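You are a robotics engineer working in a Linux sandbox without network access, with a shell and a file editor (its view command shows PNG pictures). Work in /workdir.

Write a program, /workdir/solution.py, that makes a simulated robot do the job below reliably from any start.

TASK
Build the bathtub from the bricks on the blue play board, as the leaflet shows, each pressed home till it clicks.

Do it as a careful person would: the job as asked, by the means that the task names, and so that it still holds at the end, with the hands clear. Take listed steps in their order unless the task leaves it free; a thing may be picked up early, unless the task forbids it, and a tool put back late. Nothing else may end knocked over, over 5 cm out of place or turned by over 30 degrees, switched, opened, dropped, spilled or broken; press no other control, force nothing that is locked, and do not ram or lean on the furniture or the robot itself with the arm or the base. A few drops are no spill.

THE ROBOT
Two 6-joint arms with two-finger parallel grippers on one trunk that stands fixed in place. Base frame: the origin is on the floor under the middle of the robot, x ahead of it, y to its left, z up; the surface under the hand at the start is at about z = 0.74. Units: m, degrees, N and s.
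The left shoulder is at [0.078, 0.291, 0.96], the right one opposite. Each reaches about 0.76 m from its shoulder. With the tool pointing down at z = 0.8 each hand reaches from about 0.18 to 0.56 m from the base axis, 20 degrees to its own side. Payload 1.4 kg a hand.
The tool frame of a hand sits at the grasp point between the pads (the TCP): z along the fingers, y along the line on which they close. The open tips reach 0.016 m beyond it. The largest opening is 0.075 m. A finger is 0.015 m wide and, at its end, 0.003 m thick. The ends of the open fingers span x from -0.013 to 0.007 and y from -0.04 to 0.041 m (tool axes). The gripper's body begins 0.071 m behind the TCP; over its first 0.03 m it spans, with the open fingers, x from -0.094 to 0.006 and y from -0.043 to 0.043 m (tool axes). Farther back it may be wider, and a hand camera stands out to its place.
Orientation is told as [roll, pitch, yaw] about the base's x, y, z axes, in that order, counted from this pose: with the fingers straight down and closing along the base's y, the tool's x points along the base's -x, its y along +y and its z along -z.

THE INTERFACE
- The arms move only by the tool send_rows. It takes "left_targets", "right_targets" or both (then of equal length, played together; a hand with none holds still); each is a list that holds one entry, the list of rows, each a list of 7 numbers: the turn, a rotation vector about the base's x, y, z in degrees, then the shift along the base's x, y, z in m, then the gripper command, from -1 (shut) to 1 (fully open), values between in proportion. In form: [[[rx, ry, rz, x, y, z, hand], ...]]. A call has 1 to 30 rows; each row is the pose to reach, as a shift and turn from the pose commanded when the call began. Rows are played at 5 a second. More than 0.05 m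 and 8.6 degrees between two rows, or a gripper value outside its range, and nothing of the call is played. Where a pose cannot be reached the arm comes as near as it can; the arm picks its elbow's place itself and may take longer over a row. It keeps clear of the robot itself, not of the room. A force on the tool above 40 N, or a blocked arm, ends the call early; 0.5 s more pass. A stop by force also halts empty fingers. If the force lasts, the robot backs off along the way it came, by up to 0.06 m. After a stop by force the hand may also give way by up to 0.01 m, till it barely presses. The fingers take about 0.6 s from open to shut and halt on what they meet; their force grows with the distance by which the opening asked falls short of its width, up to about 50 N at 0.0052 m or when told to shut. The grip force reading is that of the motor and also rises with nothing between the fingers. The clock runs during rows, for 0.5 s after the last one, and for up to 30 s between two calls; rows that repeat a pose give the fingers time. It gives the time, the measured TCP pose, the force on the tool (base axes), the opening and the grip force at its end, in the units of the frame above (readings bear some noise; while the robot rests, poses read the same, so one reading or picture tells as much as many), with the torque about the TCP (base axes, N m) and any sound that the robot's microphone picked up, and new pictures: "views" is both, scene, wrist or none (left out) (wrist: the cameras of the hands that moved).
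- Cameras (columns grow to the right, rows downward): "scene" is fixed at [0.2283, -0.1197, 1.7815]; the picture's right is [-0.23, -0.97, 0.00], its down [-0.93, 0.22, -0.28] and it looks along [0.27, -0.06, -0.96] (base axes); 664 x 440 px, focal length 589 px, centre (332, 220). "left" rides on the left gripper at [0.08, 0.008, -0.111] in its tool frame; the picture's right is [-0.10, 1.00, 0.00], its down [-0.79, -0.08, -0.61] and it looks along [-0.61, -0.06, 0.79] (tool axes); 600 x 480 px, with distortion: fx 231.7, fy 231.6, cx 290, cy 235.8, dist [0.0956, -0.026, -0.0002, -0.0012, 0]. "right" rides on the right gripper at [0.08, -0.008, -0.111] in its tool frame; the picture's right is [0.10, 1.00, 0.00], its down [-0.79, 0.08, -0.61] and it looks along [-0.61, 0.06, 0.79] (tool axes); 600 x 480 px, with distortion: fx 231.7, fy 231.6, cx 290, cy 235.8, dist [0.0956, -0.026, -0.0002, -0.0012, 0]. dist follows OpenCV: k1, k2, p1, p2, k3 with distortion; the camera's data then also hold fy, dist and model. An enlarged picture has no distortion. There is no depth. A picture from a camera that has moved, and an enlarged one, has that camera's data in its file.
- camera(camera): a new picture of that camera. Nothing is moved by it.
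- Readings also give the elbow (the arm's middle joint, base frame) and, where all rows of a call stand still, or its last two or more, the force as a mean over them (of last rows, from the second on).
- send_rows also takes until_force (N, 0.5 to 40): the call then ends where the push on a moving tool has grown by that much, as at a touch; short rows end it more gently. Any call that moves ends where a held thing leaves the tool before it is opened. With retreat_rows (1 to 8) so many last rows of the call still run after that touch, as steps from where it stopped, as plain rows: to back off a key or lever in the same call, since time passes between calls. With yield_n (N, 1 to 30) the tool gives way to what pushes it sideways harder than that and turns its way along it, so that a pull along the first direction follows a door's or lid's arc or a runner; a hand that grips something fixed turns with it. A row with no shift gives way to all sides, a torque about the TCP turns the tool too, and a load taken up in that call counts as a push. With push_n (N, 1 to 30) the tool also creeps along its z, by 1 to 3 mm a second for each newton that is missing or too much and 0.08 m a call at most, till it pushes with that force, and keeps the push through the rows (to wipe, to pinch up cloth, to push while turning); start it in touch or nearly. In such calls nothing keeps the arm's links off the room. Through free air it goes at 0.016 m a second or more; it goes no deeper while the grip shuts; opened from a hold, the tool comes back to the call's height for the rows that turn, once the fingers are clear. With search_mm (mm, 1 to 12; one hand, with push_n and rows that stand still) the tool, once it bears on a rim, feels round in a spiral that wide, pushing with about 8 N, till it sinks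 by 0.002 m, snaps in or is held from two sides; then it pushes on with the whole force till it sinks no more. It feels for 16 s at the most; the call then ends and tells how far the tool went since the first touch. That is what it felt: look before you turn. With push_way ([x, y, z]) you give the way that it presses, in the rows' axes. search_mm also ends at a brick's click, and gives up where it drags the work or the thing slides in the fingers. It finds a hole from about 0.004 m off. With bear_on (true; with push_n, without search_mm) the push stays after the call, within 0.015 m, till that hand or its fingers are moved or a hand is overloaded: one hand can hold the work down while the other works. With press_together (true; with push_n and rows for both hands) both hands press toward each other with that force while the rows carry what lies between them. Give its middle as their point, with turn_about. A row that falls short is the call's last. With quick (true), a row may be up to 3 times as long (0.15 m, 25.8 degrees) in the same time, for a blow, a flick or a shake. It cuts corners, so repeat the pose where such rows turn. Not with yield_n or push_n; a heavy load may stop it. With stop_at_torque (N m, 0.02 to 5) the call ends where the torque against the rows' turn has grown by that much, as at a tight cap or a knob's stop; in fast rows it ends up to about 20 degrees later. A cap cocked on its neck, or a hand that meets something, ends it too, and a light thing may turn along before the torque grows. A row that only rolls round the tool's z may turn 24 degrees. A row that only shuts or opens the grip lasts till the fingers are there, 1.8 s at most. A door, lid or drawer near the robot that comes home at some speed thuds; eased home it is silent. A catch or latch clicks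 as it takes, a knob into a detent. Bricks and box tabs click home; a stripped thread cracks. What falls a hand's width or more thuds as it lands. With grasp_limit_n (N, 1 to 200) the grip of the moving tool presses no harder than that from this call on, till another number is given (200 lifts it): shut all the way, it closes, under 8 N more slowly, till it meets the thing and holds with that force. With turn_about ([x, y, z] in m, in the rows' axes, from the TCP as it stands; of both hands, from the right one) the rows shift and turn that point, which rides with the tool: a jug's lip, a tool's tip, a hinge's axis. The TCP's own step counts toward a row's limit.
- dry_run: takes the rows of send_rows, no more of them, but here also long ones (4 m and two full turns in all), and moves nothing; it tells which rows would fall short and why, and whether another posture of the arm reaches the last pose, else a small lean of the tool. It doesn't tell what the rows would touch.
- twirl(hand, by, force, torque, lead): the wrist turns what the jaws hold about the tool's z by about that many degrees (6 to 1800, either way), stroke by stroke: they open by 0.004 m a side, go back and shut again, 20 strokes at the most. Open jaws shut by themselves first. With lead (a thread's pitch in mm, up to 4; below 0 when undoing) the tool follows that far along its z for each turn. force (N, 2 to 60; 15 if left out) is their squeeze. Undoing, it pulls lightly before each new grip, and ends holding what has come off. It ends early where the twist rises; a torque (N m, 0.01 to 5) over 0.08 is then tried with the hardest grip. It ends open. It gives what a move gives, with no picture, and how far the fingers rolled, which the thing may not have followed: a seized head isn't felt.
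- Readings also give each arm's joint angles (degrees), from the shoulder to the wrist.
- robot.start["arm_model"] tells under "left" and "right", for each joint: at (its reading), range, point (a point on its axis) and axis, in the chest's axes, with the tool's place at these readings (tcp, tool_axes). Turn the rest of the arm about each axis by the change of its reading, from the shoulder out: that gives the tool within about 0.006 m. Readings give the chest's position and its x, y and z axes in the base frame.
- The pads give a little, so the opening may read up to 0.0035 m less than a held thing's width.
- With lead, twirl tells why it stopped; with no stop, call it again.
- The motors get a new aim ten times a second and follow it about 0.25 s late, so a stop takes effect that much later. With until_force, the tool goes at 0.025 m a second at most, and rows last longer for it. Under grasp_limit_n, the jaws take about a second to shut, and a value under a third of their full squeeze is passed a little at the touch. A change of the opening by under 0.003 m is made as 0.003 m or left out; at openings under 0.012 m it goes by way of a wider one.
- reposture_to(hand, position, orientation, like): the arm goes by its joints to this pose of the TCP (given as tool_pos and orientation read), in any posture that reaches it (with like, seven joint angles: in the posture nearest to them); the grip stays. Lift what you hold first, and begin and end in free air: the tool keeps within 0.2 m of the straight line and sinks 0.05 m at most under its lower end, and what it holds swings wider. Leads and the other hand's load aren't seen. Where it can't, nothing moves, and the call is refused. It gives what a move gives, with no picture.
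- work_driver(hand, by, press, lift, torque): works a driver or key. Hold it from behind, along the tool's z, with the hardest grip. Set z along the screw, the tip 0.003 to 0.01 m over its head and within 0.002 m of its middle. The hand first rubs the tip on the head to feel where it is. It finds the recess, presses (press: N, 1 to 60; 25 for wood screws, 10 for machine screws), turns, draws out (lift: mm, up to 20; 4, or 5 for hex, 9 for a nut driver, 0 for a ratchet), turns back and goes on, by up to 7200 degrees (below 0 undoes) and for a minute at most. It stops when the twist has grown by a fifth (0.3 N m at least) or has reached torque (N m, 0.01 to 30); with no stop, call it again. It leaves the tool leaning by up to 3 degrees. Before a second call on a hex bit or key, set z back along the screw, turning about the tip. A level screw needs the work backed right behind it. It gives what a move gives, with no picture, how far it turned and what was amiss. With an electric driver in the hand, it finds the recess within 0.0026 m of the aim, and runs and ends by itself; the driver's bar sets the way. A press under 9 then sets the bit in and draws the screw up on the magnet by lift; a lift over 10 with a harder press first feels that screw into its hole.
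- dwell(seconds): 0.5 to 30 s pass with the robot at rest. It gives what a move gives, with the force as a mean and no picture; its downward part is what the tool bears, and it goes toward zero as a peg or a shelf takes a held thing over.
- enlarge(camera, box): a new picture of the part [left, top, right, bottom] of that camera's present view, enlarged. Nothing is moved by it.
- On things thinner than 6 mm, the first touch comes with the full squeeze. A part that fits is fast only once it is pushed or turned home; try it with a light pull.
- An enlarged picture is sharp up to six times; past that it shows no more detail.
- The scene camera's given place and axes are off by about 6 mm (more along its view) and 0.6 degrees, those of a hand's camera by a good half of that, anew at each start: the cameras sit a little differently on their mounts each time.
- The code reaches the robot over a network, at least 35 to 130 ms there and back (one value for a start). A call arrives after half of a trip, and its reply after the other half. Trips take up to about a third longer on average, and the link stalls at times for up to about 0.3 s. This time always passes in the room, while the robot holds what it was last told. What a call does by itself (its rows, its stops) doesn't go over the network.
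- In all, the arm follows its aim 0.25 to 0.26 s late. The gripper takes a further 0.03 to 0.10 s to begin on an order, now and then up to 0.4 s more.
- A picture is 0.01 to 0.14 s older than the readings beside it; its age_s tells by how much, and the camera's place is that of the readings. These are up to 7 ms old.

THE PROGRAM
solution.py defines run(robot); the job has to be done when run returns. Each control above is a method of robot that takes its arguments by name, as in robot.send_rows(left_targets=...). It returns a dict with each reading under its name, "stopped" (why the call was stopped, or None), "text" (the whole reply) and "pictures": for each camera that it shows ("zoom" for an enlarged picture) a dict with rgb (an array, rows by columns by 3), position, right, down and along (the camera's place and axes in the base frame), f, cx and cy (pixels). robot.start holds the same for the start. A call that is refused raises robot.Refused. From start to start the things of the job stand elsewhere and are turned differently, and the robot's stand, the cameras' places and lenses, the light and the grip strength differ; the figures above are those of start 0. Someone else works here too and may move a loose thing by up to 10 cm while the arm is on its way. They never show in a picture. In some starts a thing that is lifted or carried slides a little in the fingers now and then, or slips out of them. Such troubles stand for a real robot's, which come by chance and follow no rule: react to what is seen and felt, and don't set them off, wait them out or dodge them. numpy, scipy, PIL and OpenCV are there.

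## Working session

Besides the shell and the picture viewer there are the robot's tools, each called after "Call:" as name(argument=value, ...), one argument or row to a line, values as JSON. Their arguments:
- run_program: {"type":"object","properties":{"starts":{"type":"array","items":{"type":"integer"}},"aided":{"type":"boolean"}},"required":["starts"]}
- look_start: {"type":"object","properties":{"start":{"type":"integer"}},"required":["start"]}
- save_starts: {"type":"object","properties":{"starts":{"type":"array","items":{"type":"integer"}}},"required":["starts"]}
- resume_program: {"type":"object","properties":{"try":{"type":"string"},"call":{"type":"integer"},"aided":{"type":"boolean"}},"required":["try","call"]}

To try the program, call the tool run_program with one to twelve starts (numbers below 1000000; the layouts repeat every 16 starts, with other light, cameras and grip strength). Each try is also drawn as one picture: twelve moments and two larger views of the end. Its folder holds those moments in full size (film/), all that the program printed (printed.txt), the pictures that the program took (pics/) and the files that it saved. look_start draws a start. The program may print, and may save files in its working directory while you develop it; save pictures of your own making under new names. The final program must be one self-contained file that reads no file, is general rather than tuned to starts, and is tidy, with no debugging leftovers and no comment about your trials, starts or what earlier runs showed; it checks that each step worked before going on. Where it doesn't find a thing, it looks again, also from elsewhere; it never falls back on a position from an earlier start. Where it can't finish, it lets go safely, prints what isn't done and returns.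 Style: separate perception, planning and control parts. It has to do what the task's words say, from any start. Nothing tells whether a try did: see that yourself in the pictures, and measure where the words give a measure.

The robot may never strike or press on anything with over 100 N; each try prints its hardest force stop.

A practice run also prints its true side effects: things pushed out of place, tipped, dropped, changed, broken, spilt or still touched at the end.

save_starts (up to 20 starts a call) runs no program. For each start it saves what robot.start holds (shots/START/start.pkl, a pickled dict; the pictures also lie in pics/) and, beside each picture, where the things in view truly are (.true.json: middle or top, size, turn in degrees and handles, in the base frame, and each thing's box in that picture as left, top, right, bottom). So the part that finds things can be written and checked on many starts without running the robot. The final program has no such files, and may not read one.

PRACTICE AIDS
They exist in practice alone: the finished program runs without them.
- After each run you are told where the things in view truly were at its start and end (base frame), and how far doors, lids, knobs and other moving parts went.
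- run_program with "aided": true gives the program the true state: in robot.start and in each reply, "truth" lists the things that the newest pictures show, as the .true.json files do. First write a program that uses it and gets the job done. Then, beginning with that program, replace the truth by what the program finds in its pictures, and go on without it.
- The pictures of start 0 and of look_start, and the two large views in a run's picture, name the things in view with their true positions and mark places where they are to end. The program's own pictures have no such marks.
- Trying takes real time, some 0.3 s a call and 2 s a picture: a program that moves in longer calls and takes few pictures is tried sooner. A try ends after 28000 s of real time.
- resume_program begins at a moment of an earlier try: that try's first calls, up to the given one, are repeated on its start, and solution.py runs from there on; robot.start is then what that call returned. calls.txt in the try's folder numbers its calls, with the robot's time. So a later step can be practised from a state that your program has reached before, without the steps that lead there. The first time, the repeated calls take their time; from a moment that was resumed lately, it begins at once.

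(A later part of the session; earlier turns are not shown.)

View /workdir/pics/t.png

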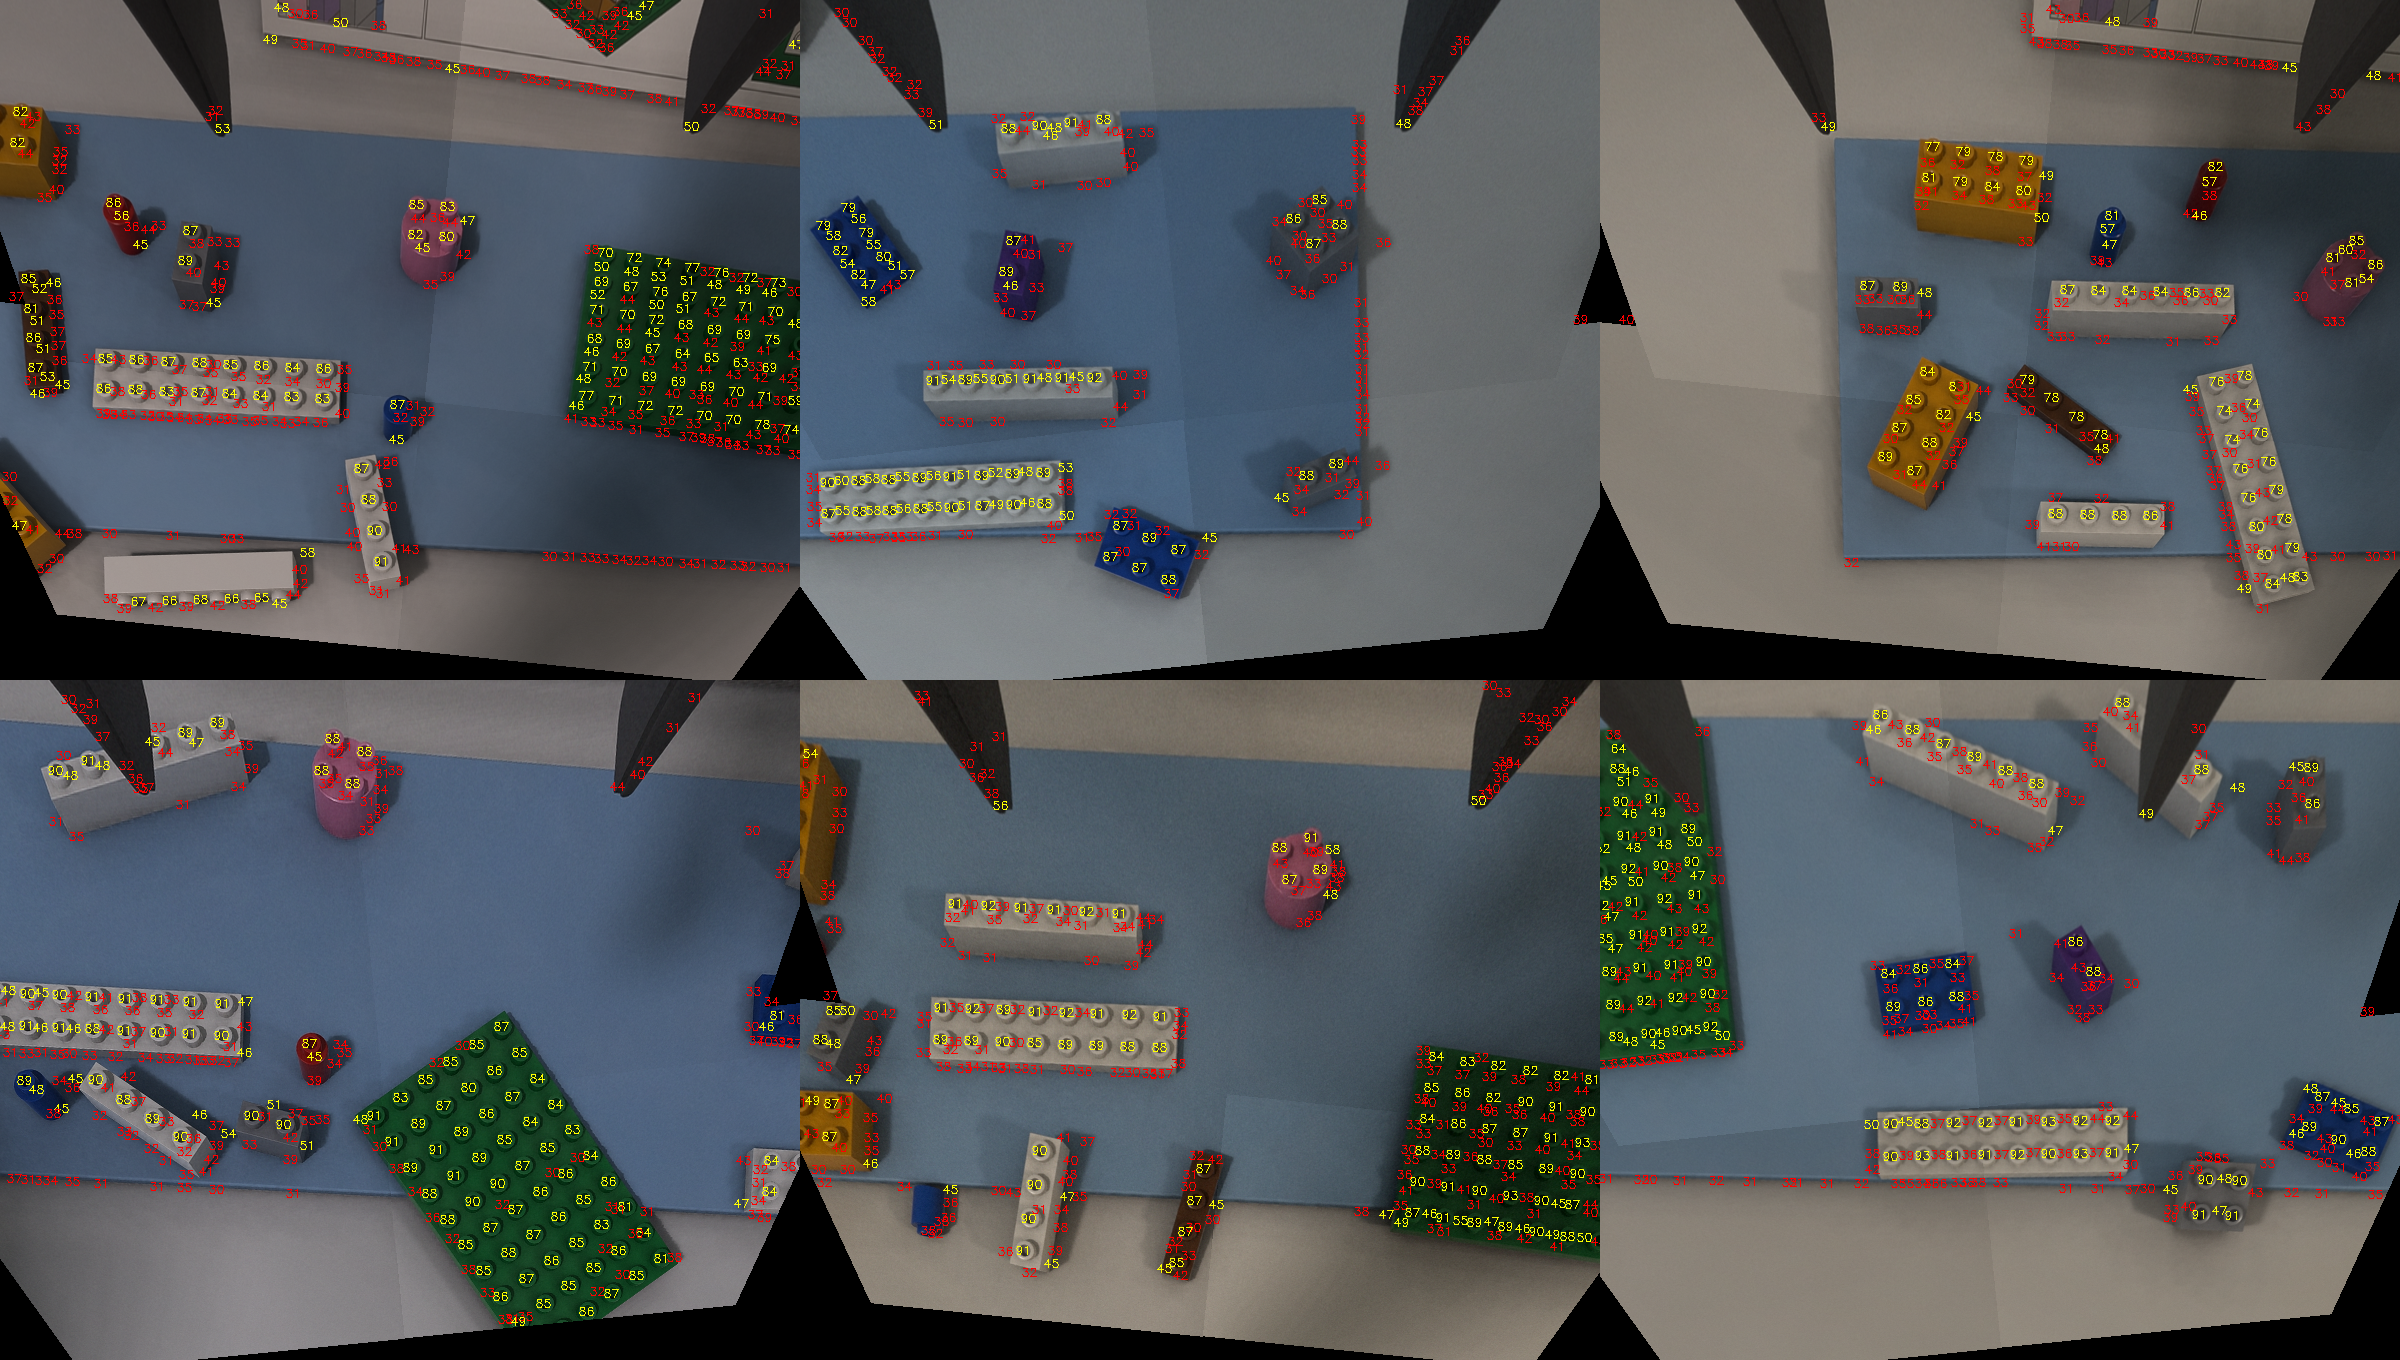

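```bash
cd /workdir; ls; ls dev; wc -l dev/*.py; cat dev/g0_geom.py
```

```text
dev
pics
runs
shots
solution.py
start0
g0_geom.py
g1_vision.py
g2_kin.py
kin0.py
mont.py
plot.py
rec.py
util.py
x_arm0.py
x_arm1.py
x_base.py
x_tail.py
   86 dev/g0_geom.py
  357 dev/g1_vision.py
   64 dev/g2_kin.py
   22 dev/kin0.py
   15 dev/mont.py
   14 dev/plot.py
    8 dev/rec.py
   25 dev/util.py
   21 dev/x_arm0.py
   43 dev/x_arm1.py
  594 dev/x_base.py
   88 dev/x_tail.py
 1337 total
import time
from dataclasses import dataclass

import cv2
import numpy as np
from scipy.spatial.transform import Rotation

cv2.setNumThreads(1)

# =============================================================================
# Geometry (millimetres and degrees; a pose is a 4 x 4 matrix)
# =============================================================================

X, Y, Z = np.eye(3)


def pose(rotation=None, position=(0, 0, 0)):
    result = np.eye(4)
    if rotation is not None:
        result[:3, :3] = rotation
    result[:3, 3] = position
    return result


def shift(x=0.0, y=0.0, z=0.0):
    return pose(None, (x, y, z))


def turn(vector):
    """Rotation matrix of a rotation vector in degrees."""
    return cv2.Rodrigues(np.radians(np.asarray(vector, float)))[0]


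def turn_of(rotation):
    return Rotation.from_matrix(rotation).as_rotvec(degrees=True)


def spin(axis, angle):
    return pose(turn(axis * angle))


def inverse(p):
    return pose(p[:3, :3].T, -p[:3, :3].T @ p[:3, 3])


def apply(p, points):
    return np.asarray(points, float) @ p[:3, :3].T + p[:3, 3]


def unit(v):
    return v / (np.linalg.norm(v, axis=-1, keepdims=True) + 1e-12)


def norm(v):
    return float(np.linalg.norm(v))


def wrap(angle, period=360.0):
    return (angle + period / 2) % period - period / 2


def heading(v):
    return float(np.degrees(np.arctan2(v[1], v[0])))


def angle_between(a, b):
    return float(np.degrees(np.arccos(np.clip(unit(a) @ unit(b), -1, 1))))


def turn_onto(a, b):
    """The smallest rotation that takes direction a to direction b."""
    return turn(unit(np.cross(a, b)) * angle_between(a, b))


def difference(a, b):
    """Shift and turn (in the outer frame) that lead from pose b to pose a."""
    return np.r_[a[:3, 3] - b[:3, 3], turn_of(a[:3, :3] @ b[:3, :3].T)]


def nudged(p, step):
    return pose(turn(step[3:]) @ p[:3, :3], p[:3, 3] + step[:3])


def blend(a, b, share):
    return nudged(a, share * difference(b, a))
```

```bash
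cd /workdir; cat dev/g1_vision.py
```

```text
PITCH, BRICK, PLATE = 16.0, 19.2, 6.4
STUD_HEIGHT, STUD_RADIUS, HOLE_RADIUS, PLAY = 4.15, 4.63, 2.9, 0.3
OUTLINE, STUD_RIM, HOLE_RIM, STUD_SIDE = range(4)


@dataclass(frozen=True)
class Kind:
    colour: str
    studs_x: int
    studs_y: int
    height: float
    round: bool = False

    @property
    def half(self):
        return np.array([self.studs_x * PITCH / 2 - PLAY, self.studs_y * PITCH / 2 - PLAY, self.height / 2])

    @property
    def studs(self):
        return np.array([[(i - (self.studs_x - 1) / 2) * PITCH, (j - (self.studs_y - 1) / 2) * PITCH]
                         for i in range(self.studs_x) for j in range(self.studs_y)])


class Model:
    """Edges and solids of one brick or of several that are stacked square to each other."""

    def __init__(self, members, spacing=2.0, rim_points=12):
        self.members = members
        boxes, cylinders, edges = [], [], []
        for index, (kind, place) in enumerate(members):
            centre = place[:3, 3]
            half = np.abs(place[:3, :3] @ kind.half)
            top = centre[2] + kind.height
            if kind.round:
                cylinders.append([*centre[:2], half[0], centre[2], top, index, OUTLINE])
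                count = int(2 * np.pi * half[0] / spacing)
                edges += [self._circle(centre[:2], z, half[0], count, OUTLINE, index) for z in (centre[2], top)]
            else:
                low, high = centre - half * [1, 1, 0], centre + half * [1, 1, 2]
                boxes.append([low, high])
                edges += self._box_edges(low, high, spacing, index)
            for stud in apply(place, np.c_[kind.studs, np.zeros(len(kind.studs))]):
                cylinders.append([*stud[:2], STUD_RADIUS, top, top + STUD_HEIGHT, index, STUD_SIDE])
                edges.append(self._circle(stud[:2], top + STUD_HEIGHT, STUD_RADIUS, rim_points, STUD_RIM, index))
                edges.append(self._circle(stud[:2], top + STUD_HEIGHT, HOLE_RADIUS, rim_points, HOLE_RIM, index))
        self.boxes = np.array(boxes, np.float32).reshape(-1, 2, 3)
        cylinders = np.array(cylinders, np.float32)
        feet = np.c_[cylinders[:, :2], cylinders[:, 3] + 1]
        self.cylinders = cylinders[~self._in_boxes(feet)]
        edges = np.vstack(edges)
        self.edges = edges[~self._in_boxes(edges[:, :3])]
        self.spacing = spacing
        self.centre = (self.edges[:, :3].min(0) + self.edges[:, :3].max(0)) / 2

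    @staticmethod
    def _circle(centre, z, radius, count, label, index):
        a = (np.arange(count) + 0.5) * 2 * np.pi / count
        rows = np.zeros((count, 8))
        rows[:, 0], rows[:, 1], rows[:, 2] = centre[0] + radius * np.cos(a), centre[1] + radius * np.sin(a), z
        rows[:, 3], rows[:, 4], rows[:, 6], rows[:, 7] = -np.sin(a), np.cos(a), label, index
        return rows

    @staticmethod
    def _box_edges(low, high, spacing, index):
        result = []
        for axis in range(3):
            a, b = [i for i in range(3) if i != axis]
            count = max(2, int((high[axis] - low[axis] - 2) / spacing))
            for u in (low[a], high[a]):
                for v in (low[b], high[b]):
                    rows = np.zeros((count, 8))
                    rows[:, axis] = np.linspace(low[axis] + 1.5, high[axis] - 1.5, count)
                    rows[:, a], rows[:, b], rows[:, 3 + axis], rows[:, 7] = u, v, 1, index
                    result.append(rows)
        return result

    def _in_boxes(self, points):
        p = points[:, None]
        return ((p > self.boxes[:, 0] + 0.3) & (p < self.boxes[:, 1] - 0.3)).all(2).any(1)

    def hides(self, points, eye, grow=-0.12):
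        """Which points the model's solids hide from the eye (both in the model's frame)."""
        p = np.asarray(points, np.float32)
        d = unit(np.asarray(eye, np.float32) - p).astype(np.float32)
        d[np.abs(d) < 1e-6] = 1e-6
        hidden = np.zeros(len(p), bool)
        for low, high in self.boxes:
            t0, t1 = (low - grow - p) / d, (high + grow - p) / d
            leave = np.maximum(t0, t1).min(1)
            hidden |= (np.minimum(t0, t1).max(1) < leave) & (leave > 0)
        rest = np.flatnonzero(~hidden)
        p, d, c = p[rest, :, None], d[rest, :, None], self.cylinders.T
        ox, oy = p[:, 0] - c[0], p[:, 1] - c[1]
        flat = d[:, 0] ** 2 + d[:, 1] ** 2
        room = (c[2] + grow) ** 2 * flat - (ox * d[:, 1] - oy * d[:, 0]) ** 2
        i, j = np.nonzero(room > 0)
        p, d, flat = p[i, :, 0], d[i, :, 0], flat[i, 0]
        middle, reach = -(ox[i, j] * d[:, 0] + oy[i, j] * d[:, 1]) / flat, np.sqrt(room[i, j]) / flat
        t0, t1 = (c[3, j] - grow - p[:, 2]) / d[:, 2], (c[4, j] + grow - p[:, 2]) / d[:, 2]
        leave = np.minimum(middle + reach, np.maximum(t0, t1))
        hit = (np.maximum(middle - reach, np.minimum(t0, t1)) < leave) & (leave > 0)
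        hidden[rest[i[hit]]] = True
        return hidden

    def seen_from(self, eye):
        """Rows of (point, tangent, label, member) for all edges that face the eye."""
        rows = [self.edges]
        for shares, group in (([0.5], STUD_SIDE), (np.linspace(0.1, 0.9, 8), OUTLINE)):
            c = self.cylinders[self.cylinders[:, 6] == group]
            to_eye = eye[:2] - c[:, :2]
            base = np.arctan2(to_eye[:, 1], to_eye[:, 0])
            spread = np.arccos(np.clip(c[:, 2] / np.linalg.norm(to_eye, axis=1), 0, 1))
            for a in (base + spread, base - spread):
                for share in shares:
                    side = np.zeros((len(c), 8))
                    side[:, 0], side[:, 1] = c[:, 0] + c[:, 2] * np.cos(a), c[:, 1] + c[:, 2] * np.sin(a)
                    side[:, 2], side[:, 5] = c[:, 3] + share * (c[:, 4] - c[:, 3]), 1
                    side[:, 6], side[:, 7] = group, c[:, 5]
                    rows.append(side)
        rows = np.vstack(rows)
        return rows[~self.hides(rows[:, :3], eye)]


class Picture:
    """An undistorted picture, the camera's pose as read, and its edge strengths."""

    def __init__(self, data):
        self.rgb = np.ascontiguousarray(data["rgb"])
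        self.f, self.centre = data["f"], np.array([data["cx"], data["cy"]]) - 0.5
        axes = np.array([data["right"], data["down"], data["along"]]).T
        self.camera = pose(Rotation.from_matrix(axes).as_matrix(), 1000 * np.asarray(data["position"]))
        self.size = np.array(self.rgb.shape[1::-1])
        self.smooth = cv2.GaussianBlur(self.rgb.astype(np.float32), (0, 0), 0.8) + 14
        self.blocked = np.zeros(self.rgb.shape[:2], np.uint8)
        self._responses = {}

    def project(self, points):
        points = np.asarray(points, float)
        return self.f * points[..., :2] / np.maximum(points[..., 2:], 1.0) + self.centre

    def ray(self, pixels):
        flat = (np.asarray(pixels, float) - self.centre) / self.f
        return np.concatenate([flat, np.ones_like(flat[..., :1])], -1)

    def usable(self, pixels, margin=3):
        inside = ((pixels >= margin) & (pixels < self.size - margin)).all(-1)
        at = np.clip(pixels.round().astype(int), 0, self.size - 1)
        return inside & (self.blocked[at[..., 1], at[..., 0]] == 0)

    def sample(self, image, pixels):
        return cv2.remap(image, pixels.astype(np.float32), None, cv2.INTER_LINEAR, borderMode=cv2.BORDER_REPLICATE)

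    def responses(self, step):
        """For eight directions: how clearly an edge with that normal runs through each cell."""
        if step not in self._responses:
            small = np.log(cv2.GaussianBlur(self.smooth, (0, 0), max(0.3, 0.35 * step)))
            gx, gy = cv2.Sobel(small, cv2.CV_32F, 1, 0, scale=1 / 8), cv2.Sobel(small, cv2.CV_32F, 0, 1, scale=1 / 8)
            xx, yy, xy = [cv2.transform(v, np.ones((1, 3), np.float32) / 3) for v in (gx * gx, gy * gy, gx * gy)]
            scale = (self.blocked == 0) / (xx + yy + (0.02 / step ** 0.5) ** 2)
            fields = [cv2.resize((v * scale).astype(np.float32), None, fx=1 / step, fy=1 / step,
                                 interpolation=cv2.INTER_AREA) for v in (xx - yy, 2 * xy)]
            a = np.arange(8) * np.pi / 4
            self._responses[step] = np.array([fields[0] * np.float32(np.cos(t)) + fields[1] * np.float32(np.sin(t))
                                              for t in a])
        return self._responses[step]


def project_edges(picture, rows, place):
    """Camera points, pixels and picture normals of edge rows of a model at this pose."""
    points = apply(place, rows[:, :3])
    pixels = picture.project(points)
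    tangents = picture.project(points + 0.1 * rows[:, 3:6] @ place[:3, :3].T) - pixels
    return points, pixels, unit(tangents[:, ::-1] * [1, -1])


def visible_edges(picture, model, place, screens=()):
    """Edge rows of the model that show in the picture; screens are other (model, pose) pairs."""
    rows = model.seen_from(inverse(place)[:3, 3])
    points = apply(place, rows[:, :3])
    keep = picture.usable(picture.project(points)) & (points[:, 2] > 20)
    for other, other_place in screens:
        back = inverse(other_place)
        keep[keep] = ~other.hides(apply(back, points[keep]), back[:3, 3], grow=0.6)
    return rows[keep]


@dataclass
class Fit:
    place: np.ndarray
    rows: np.ndarray
    support: np.ndarray
    information: np.ndarray

    @property
    def score(self):
        return float(self.support.mean()) if len(self.support) >= 12 else 0.0


def find_edges(picture, pixels, normals, reach):
    """Signed distance to the most likely edge along each normal, and that edge's contrast."""
    steps = np.arange(-reach - 2, reach + 3, dtype=np.float32)
    profile = picture.sample(picture.smooth, pixels[:, None] + steps[None, :, None] * normals[:, None])
    profile /= profile.mean(1, keepdims=True)
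    slope = np.sqrt(((profile[:, 2:] - profile[:, :-2]) ** 2).mean(2)) / 2
    before, here, after = slope[:, :-2], slope[:, 1:-1], slope[:, 2:]
    merit = ((here >= before) & (here > after)) * np.sqrt(here) * np.exp(-0.7 * (steps[2:-2] / reach) ** 2)
    index = np.arange(len(pixels)), merit.argmax(1)
    a, b, c = before[index], here[index], after[index]
    offset = steps[2:-2][index[1]] + np.clip(0.5 * (a - c) / np.minimum(a - 2 * b + c, -1e-9), -0.5, 0.5)
    return offset, b * (merit[index] > 0)


def adjust(sights, place, reach, prior):
    """One round of pulling edge rows onto the picture's edges; sights are (picture, rows) pairs."""
    matches = []
    for picture, rows in sights:
        _, pixels, normals = project_edges(picture, rows, place)
        offset, contrast = find_edges(picture, pixels, normals, reach)
        matches.append((picture, rows[:, :3], pixels + offset[:, None] * normals, normals, clarity(contrast)))
    for width in (0.8, 0.5, 0.35):
        information, pull = np.zeros((6, 6)), np.zeros(6)
        for picture, model_points, found, normals, trust in matches:
            points = apply(place, model_points)
            miss = ((found - picture.project(points)) * normals).sum(1)
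            along = picture.f / points[:, 2:] * np.c_[normals, -(normals * points[:, :2]).sum(1) / points[:, 2]]
            jacobian = np.c_[along, np.radians(np.cross(points - place[:3, 3], along))]
            weight = trust / (1 + (miss / (width * reach)) ** 2) ** 2 / (0.5 + 0.25 * reach) ** 2
            information += jacobian.T @ (weight[:, None] * jacobian)
            pull += jacobian.T @ (weight * miss)
        matrix = information + 0.02 * np.eye(6)
        if prior is not None:
            matrix, pull = matrix + prior[1], pull + prior[1] @ difference(prior[0], place)
        place = nudged(place, np.linalg.solve(matrix, pull))
    return place, information


def clarity(contrast):
    return contrast ** 2 / (contrast ** 2 + 0.012 ** 2)


def support_of(picture, rows, place):
    """For each edge row, from 0 to 1: whether the picture has an edge there."""
    if not len(rows):
        return np.zeros(0)
    _, pixels, normals = project_edges(picture, rows, place)
    offset, contrast = find_edges(picture, pixels, normals, 3)
    return clarity(contrast) * np.exp(-0.5 * (offset / 1.0) ** 2)


def belief(place, axes, shifts, turns):
    """A prior for refine: the pose with its spreads along and about the given axes (camera frame)."""
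    information = np.zeros((6, 6))
    information[:3, :3] = axes @ np.diag(np.asarray(shifts, float) ** -2) @ axes.T
    information[3:, 3:] = axes @ np.diag(np.asarray(turns, float) ** -2) @ axes.T
    return place, information


def refine(picture, model, place, reaches=(6, 4, 3, 2), screens=(), prior=None):
    """Fit the model's pose (camera frame) to the picture's edges."""
    information, rows = np.zeros((6, 6)), None
    for number, reach in enumerate(reaches):
        if number % 2 == 0:
            rows = visible_edges(picture, model, place, screens)
        if len(rows) < 12:
            return Fit(place, rows, np.zeros(len(rows)), information)
        place, information = adjust([(picture, rows)], place, reach, prior)
    return Fit(place, rows, support_of(picture, rows, place), information)


def slide(picture, rows, place, reach, step, weights=None):
    """Edge agreement for every shift of the projected edges within reach (pixels)."""
    cells = int(np.ceil(reach / step))
    maps = picture.responses(step)
    _, pixels, normals = project_edges(picture, rows, place)
    at = ((pixels + 0.5) / step - 0.5).round().astype(int)
    bins = np.round(np.arctan2(normals[:, 1], normals[:, 0]) / (np.pi / 8)).astype(int) % 8
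    total = np.zeros((2 * cells + 1, 2 * cells + 1), np.float32)
    weights = np.ones(len(rows)) if weights is None else weights
    height, width = maps.shape[1:]
    for (x, y), b, w in zip(at.tolist(), bins.tolist(), weights.tolist()):
        x0, x1, y0, y1 = max(x - cells, 0), min(x + cells + 1, width), max(y - cells, 0), min(y + cells + 1, height)
        if x0 < x1 and y0 < y1:
            total[y0 - y + cells:y1 - y + cells, x0 - x + cells:x1 - x + cells] += w * maps[b, y0:y1, x0:x1]
    return total / max(weights.sum(), 1e-9)


def peaks(table, count, step):
    """The best local maxima of a table from slide, as (value, shift in pixels)."""
    rows, columns = np.nonzero(table >= cv2.dilate(table, np.ones((5, 5), np.uint8)))
    order = np.argsort(-table[rows, columns])[:count]
    return [(float(table[rows[i], columns[i]]), step * (np.array([columns[i], rows[i]]) - len(table) // 2))
            for i in order]


def moved_in_view(picture, model, place, pixels):
    """The pose moved across the line of sight so that the model shows shifted by these pixels."""
    centre = apply(place, model.centre)
    return shift(*(np.asarray(pixels) * centre[2] / picture.f), 0) @ place


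# A finger in the tool's frame; y counts outward from its pad.
TIP = 16.0
FINGER_TIP_OUTER, FINGER_KINK, FINGER_ROOT = (6.6, 2.5, TIP), (5.9, 7.5, -10.8), (6.6, 29.6, -65.4)
FINGER_TIP_FRONT, FINGER_TIP_BACK, FINGER_BACK = (5.1, 0.0, 16.5), (-8.0, 0.0, 15.7), (-41.6, 1.4, -24.0)


def on_finger(points, opening, side):
    return (np.array(points, float) + [0, opening / 2, 0]) * [1, side, 1]


def finger_edges(opening):
    rows = []
    for side in (-1, 1):
        for a, b, shares in ((FINGER_TIP_OUTER, FINGER_KINK, np.linspace(0.12, 0.9, 14)),
                             (FINGER_KINK, FINGER_ROOT, np.linspace(0.08, 0.7, 14)),
                             (FINGER_TIP_FRONT, FINGER_TIP_BACK, np.linspace(0.2, 0.8, 4 * (opening > 50))),
                             (FINGER_TIP_OUTER, FINGER_TIP_FRONT, np.linspace(0.3, 0.7, 3))):
            a, b = on_finger([a, b], opening, side)
            rows += [[*(a + share * (b - a)), *unit(b - a), OUTLINE, 0] for share in shares]
    return np.array(rows)


def locate_fingers(shots, guess):
    """The tool's pose in the hand camera's frame, from (picture, opening) pairs."""
    sights = []
    for picture, opening in shots:
        rows = finger_edges(opening)
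        sights.append((picture, rows[picture.usable(picture.project(apply(guess, rows[:, :3])))]))
    prior, best = belief(guess, np.eye(3), (5, 5, 6), (0.25, 0.25, 0.25)), (0.0, guess)
    for depth in (-8, -4, 0, 4, 8):
        place = nudged(guess, np.r_[depth * unit(guess[:3, 3]), 0, 0, 0])
        table = sum(slide(picture, rows, place, 50, 2) for picture, rows in sights)
        place = shift(*peaks(table, 1, 2)[0][1] * (place[2, 3] + 10) / sights[0][0].f, 0) @ place
        for reach in (6, 4, 3, 2, 2):
            place = adjust(sights, place, reach, prior)[0]
        score = np.concatenate([support_of(picture, rows, place) for picture, rows in sights]).mean()
        best = max(best, (score, place), key=lambda entry: entry[0])
    return best


def mask_gripper(picture, tool, opening, inner_faces=True):
    """Mark the pixels that the gripper covers; a held brick lies in front of the inner faces."""
    tip = [FINGER_TIP_OUTER, FINGER_TIP_FRONT, FINGER_KINK, (6, 0, -10.8)]
    root = [FINGER_KINK, (6, 0, -10.8), FINGER_ROOT, (6.6, 2, -65.4)]
    if inner_faces:
        tip, root = tip + [FINGER_TIP_BACK, FINGER_BACK], root + [FINGER_BACK, (-80, 3, -62), (-80, 29, -62)]
    solids = [on_finger(part, opening, side) for part in (tip, root) for side in (-1, 1)]
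    solids.append(np.array([(x, y, z) for x in (9, -94) for y in (-70, 70) for z in (-61, -75)], float))
    picture.blocked = np.zeros_like(picture.blocked)
    for solid in solids:
        corners = np.clip(picture.project(apply(tool, solid)), -2e4, 2e4).round().astype(np.int32)
        cv2.fillConvexPoly(picture.blocked, cv2.convexHull(corners), 1)
    margin = int(3 + 0.4 * picture.f / 150)
    picture.blocked = cv2.dilate(picture.blocked, np.ones((2 * margin + 1, 2 * margin + 1), np.uint8))
    picture._responses = {}
```

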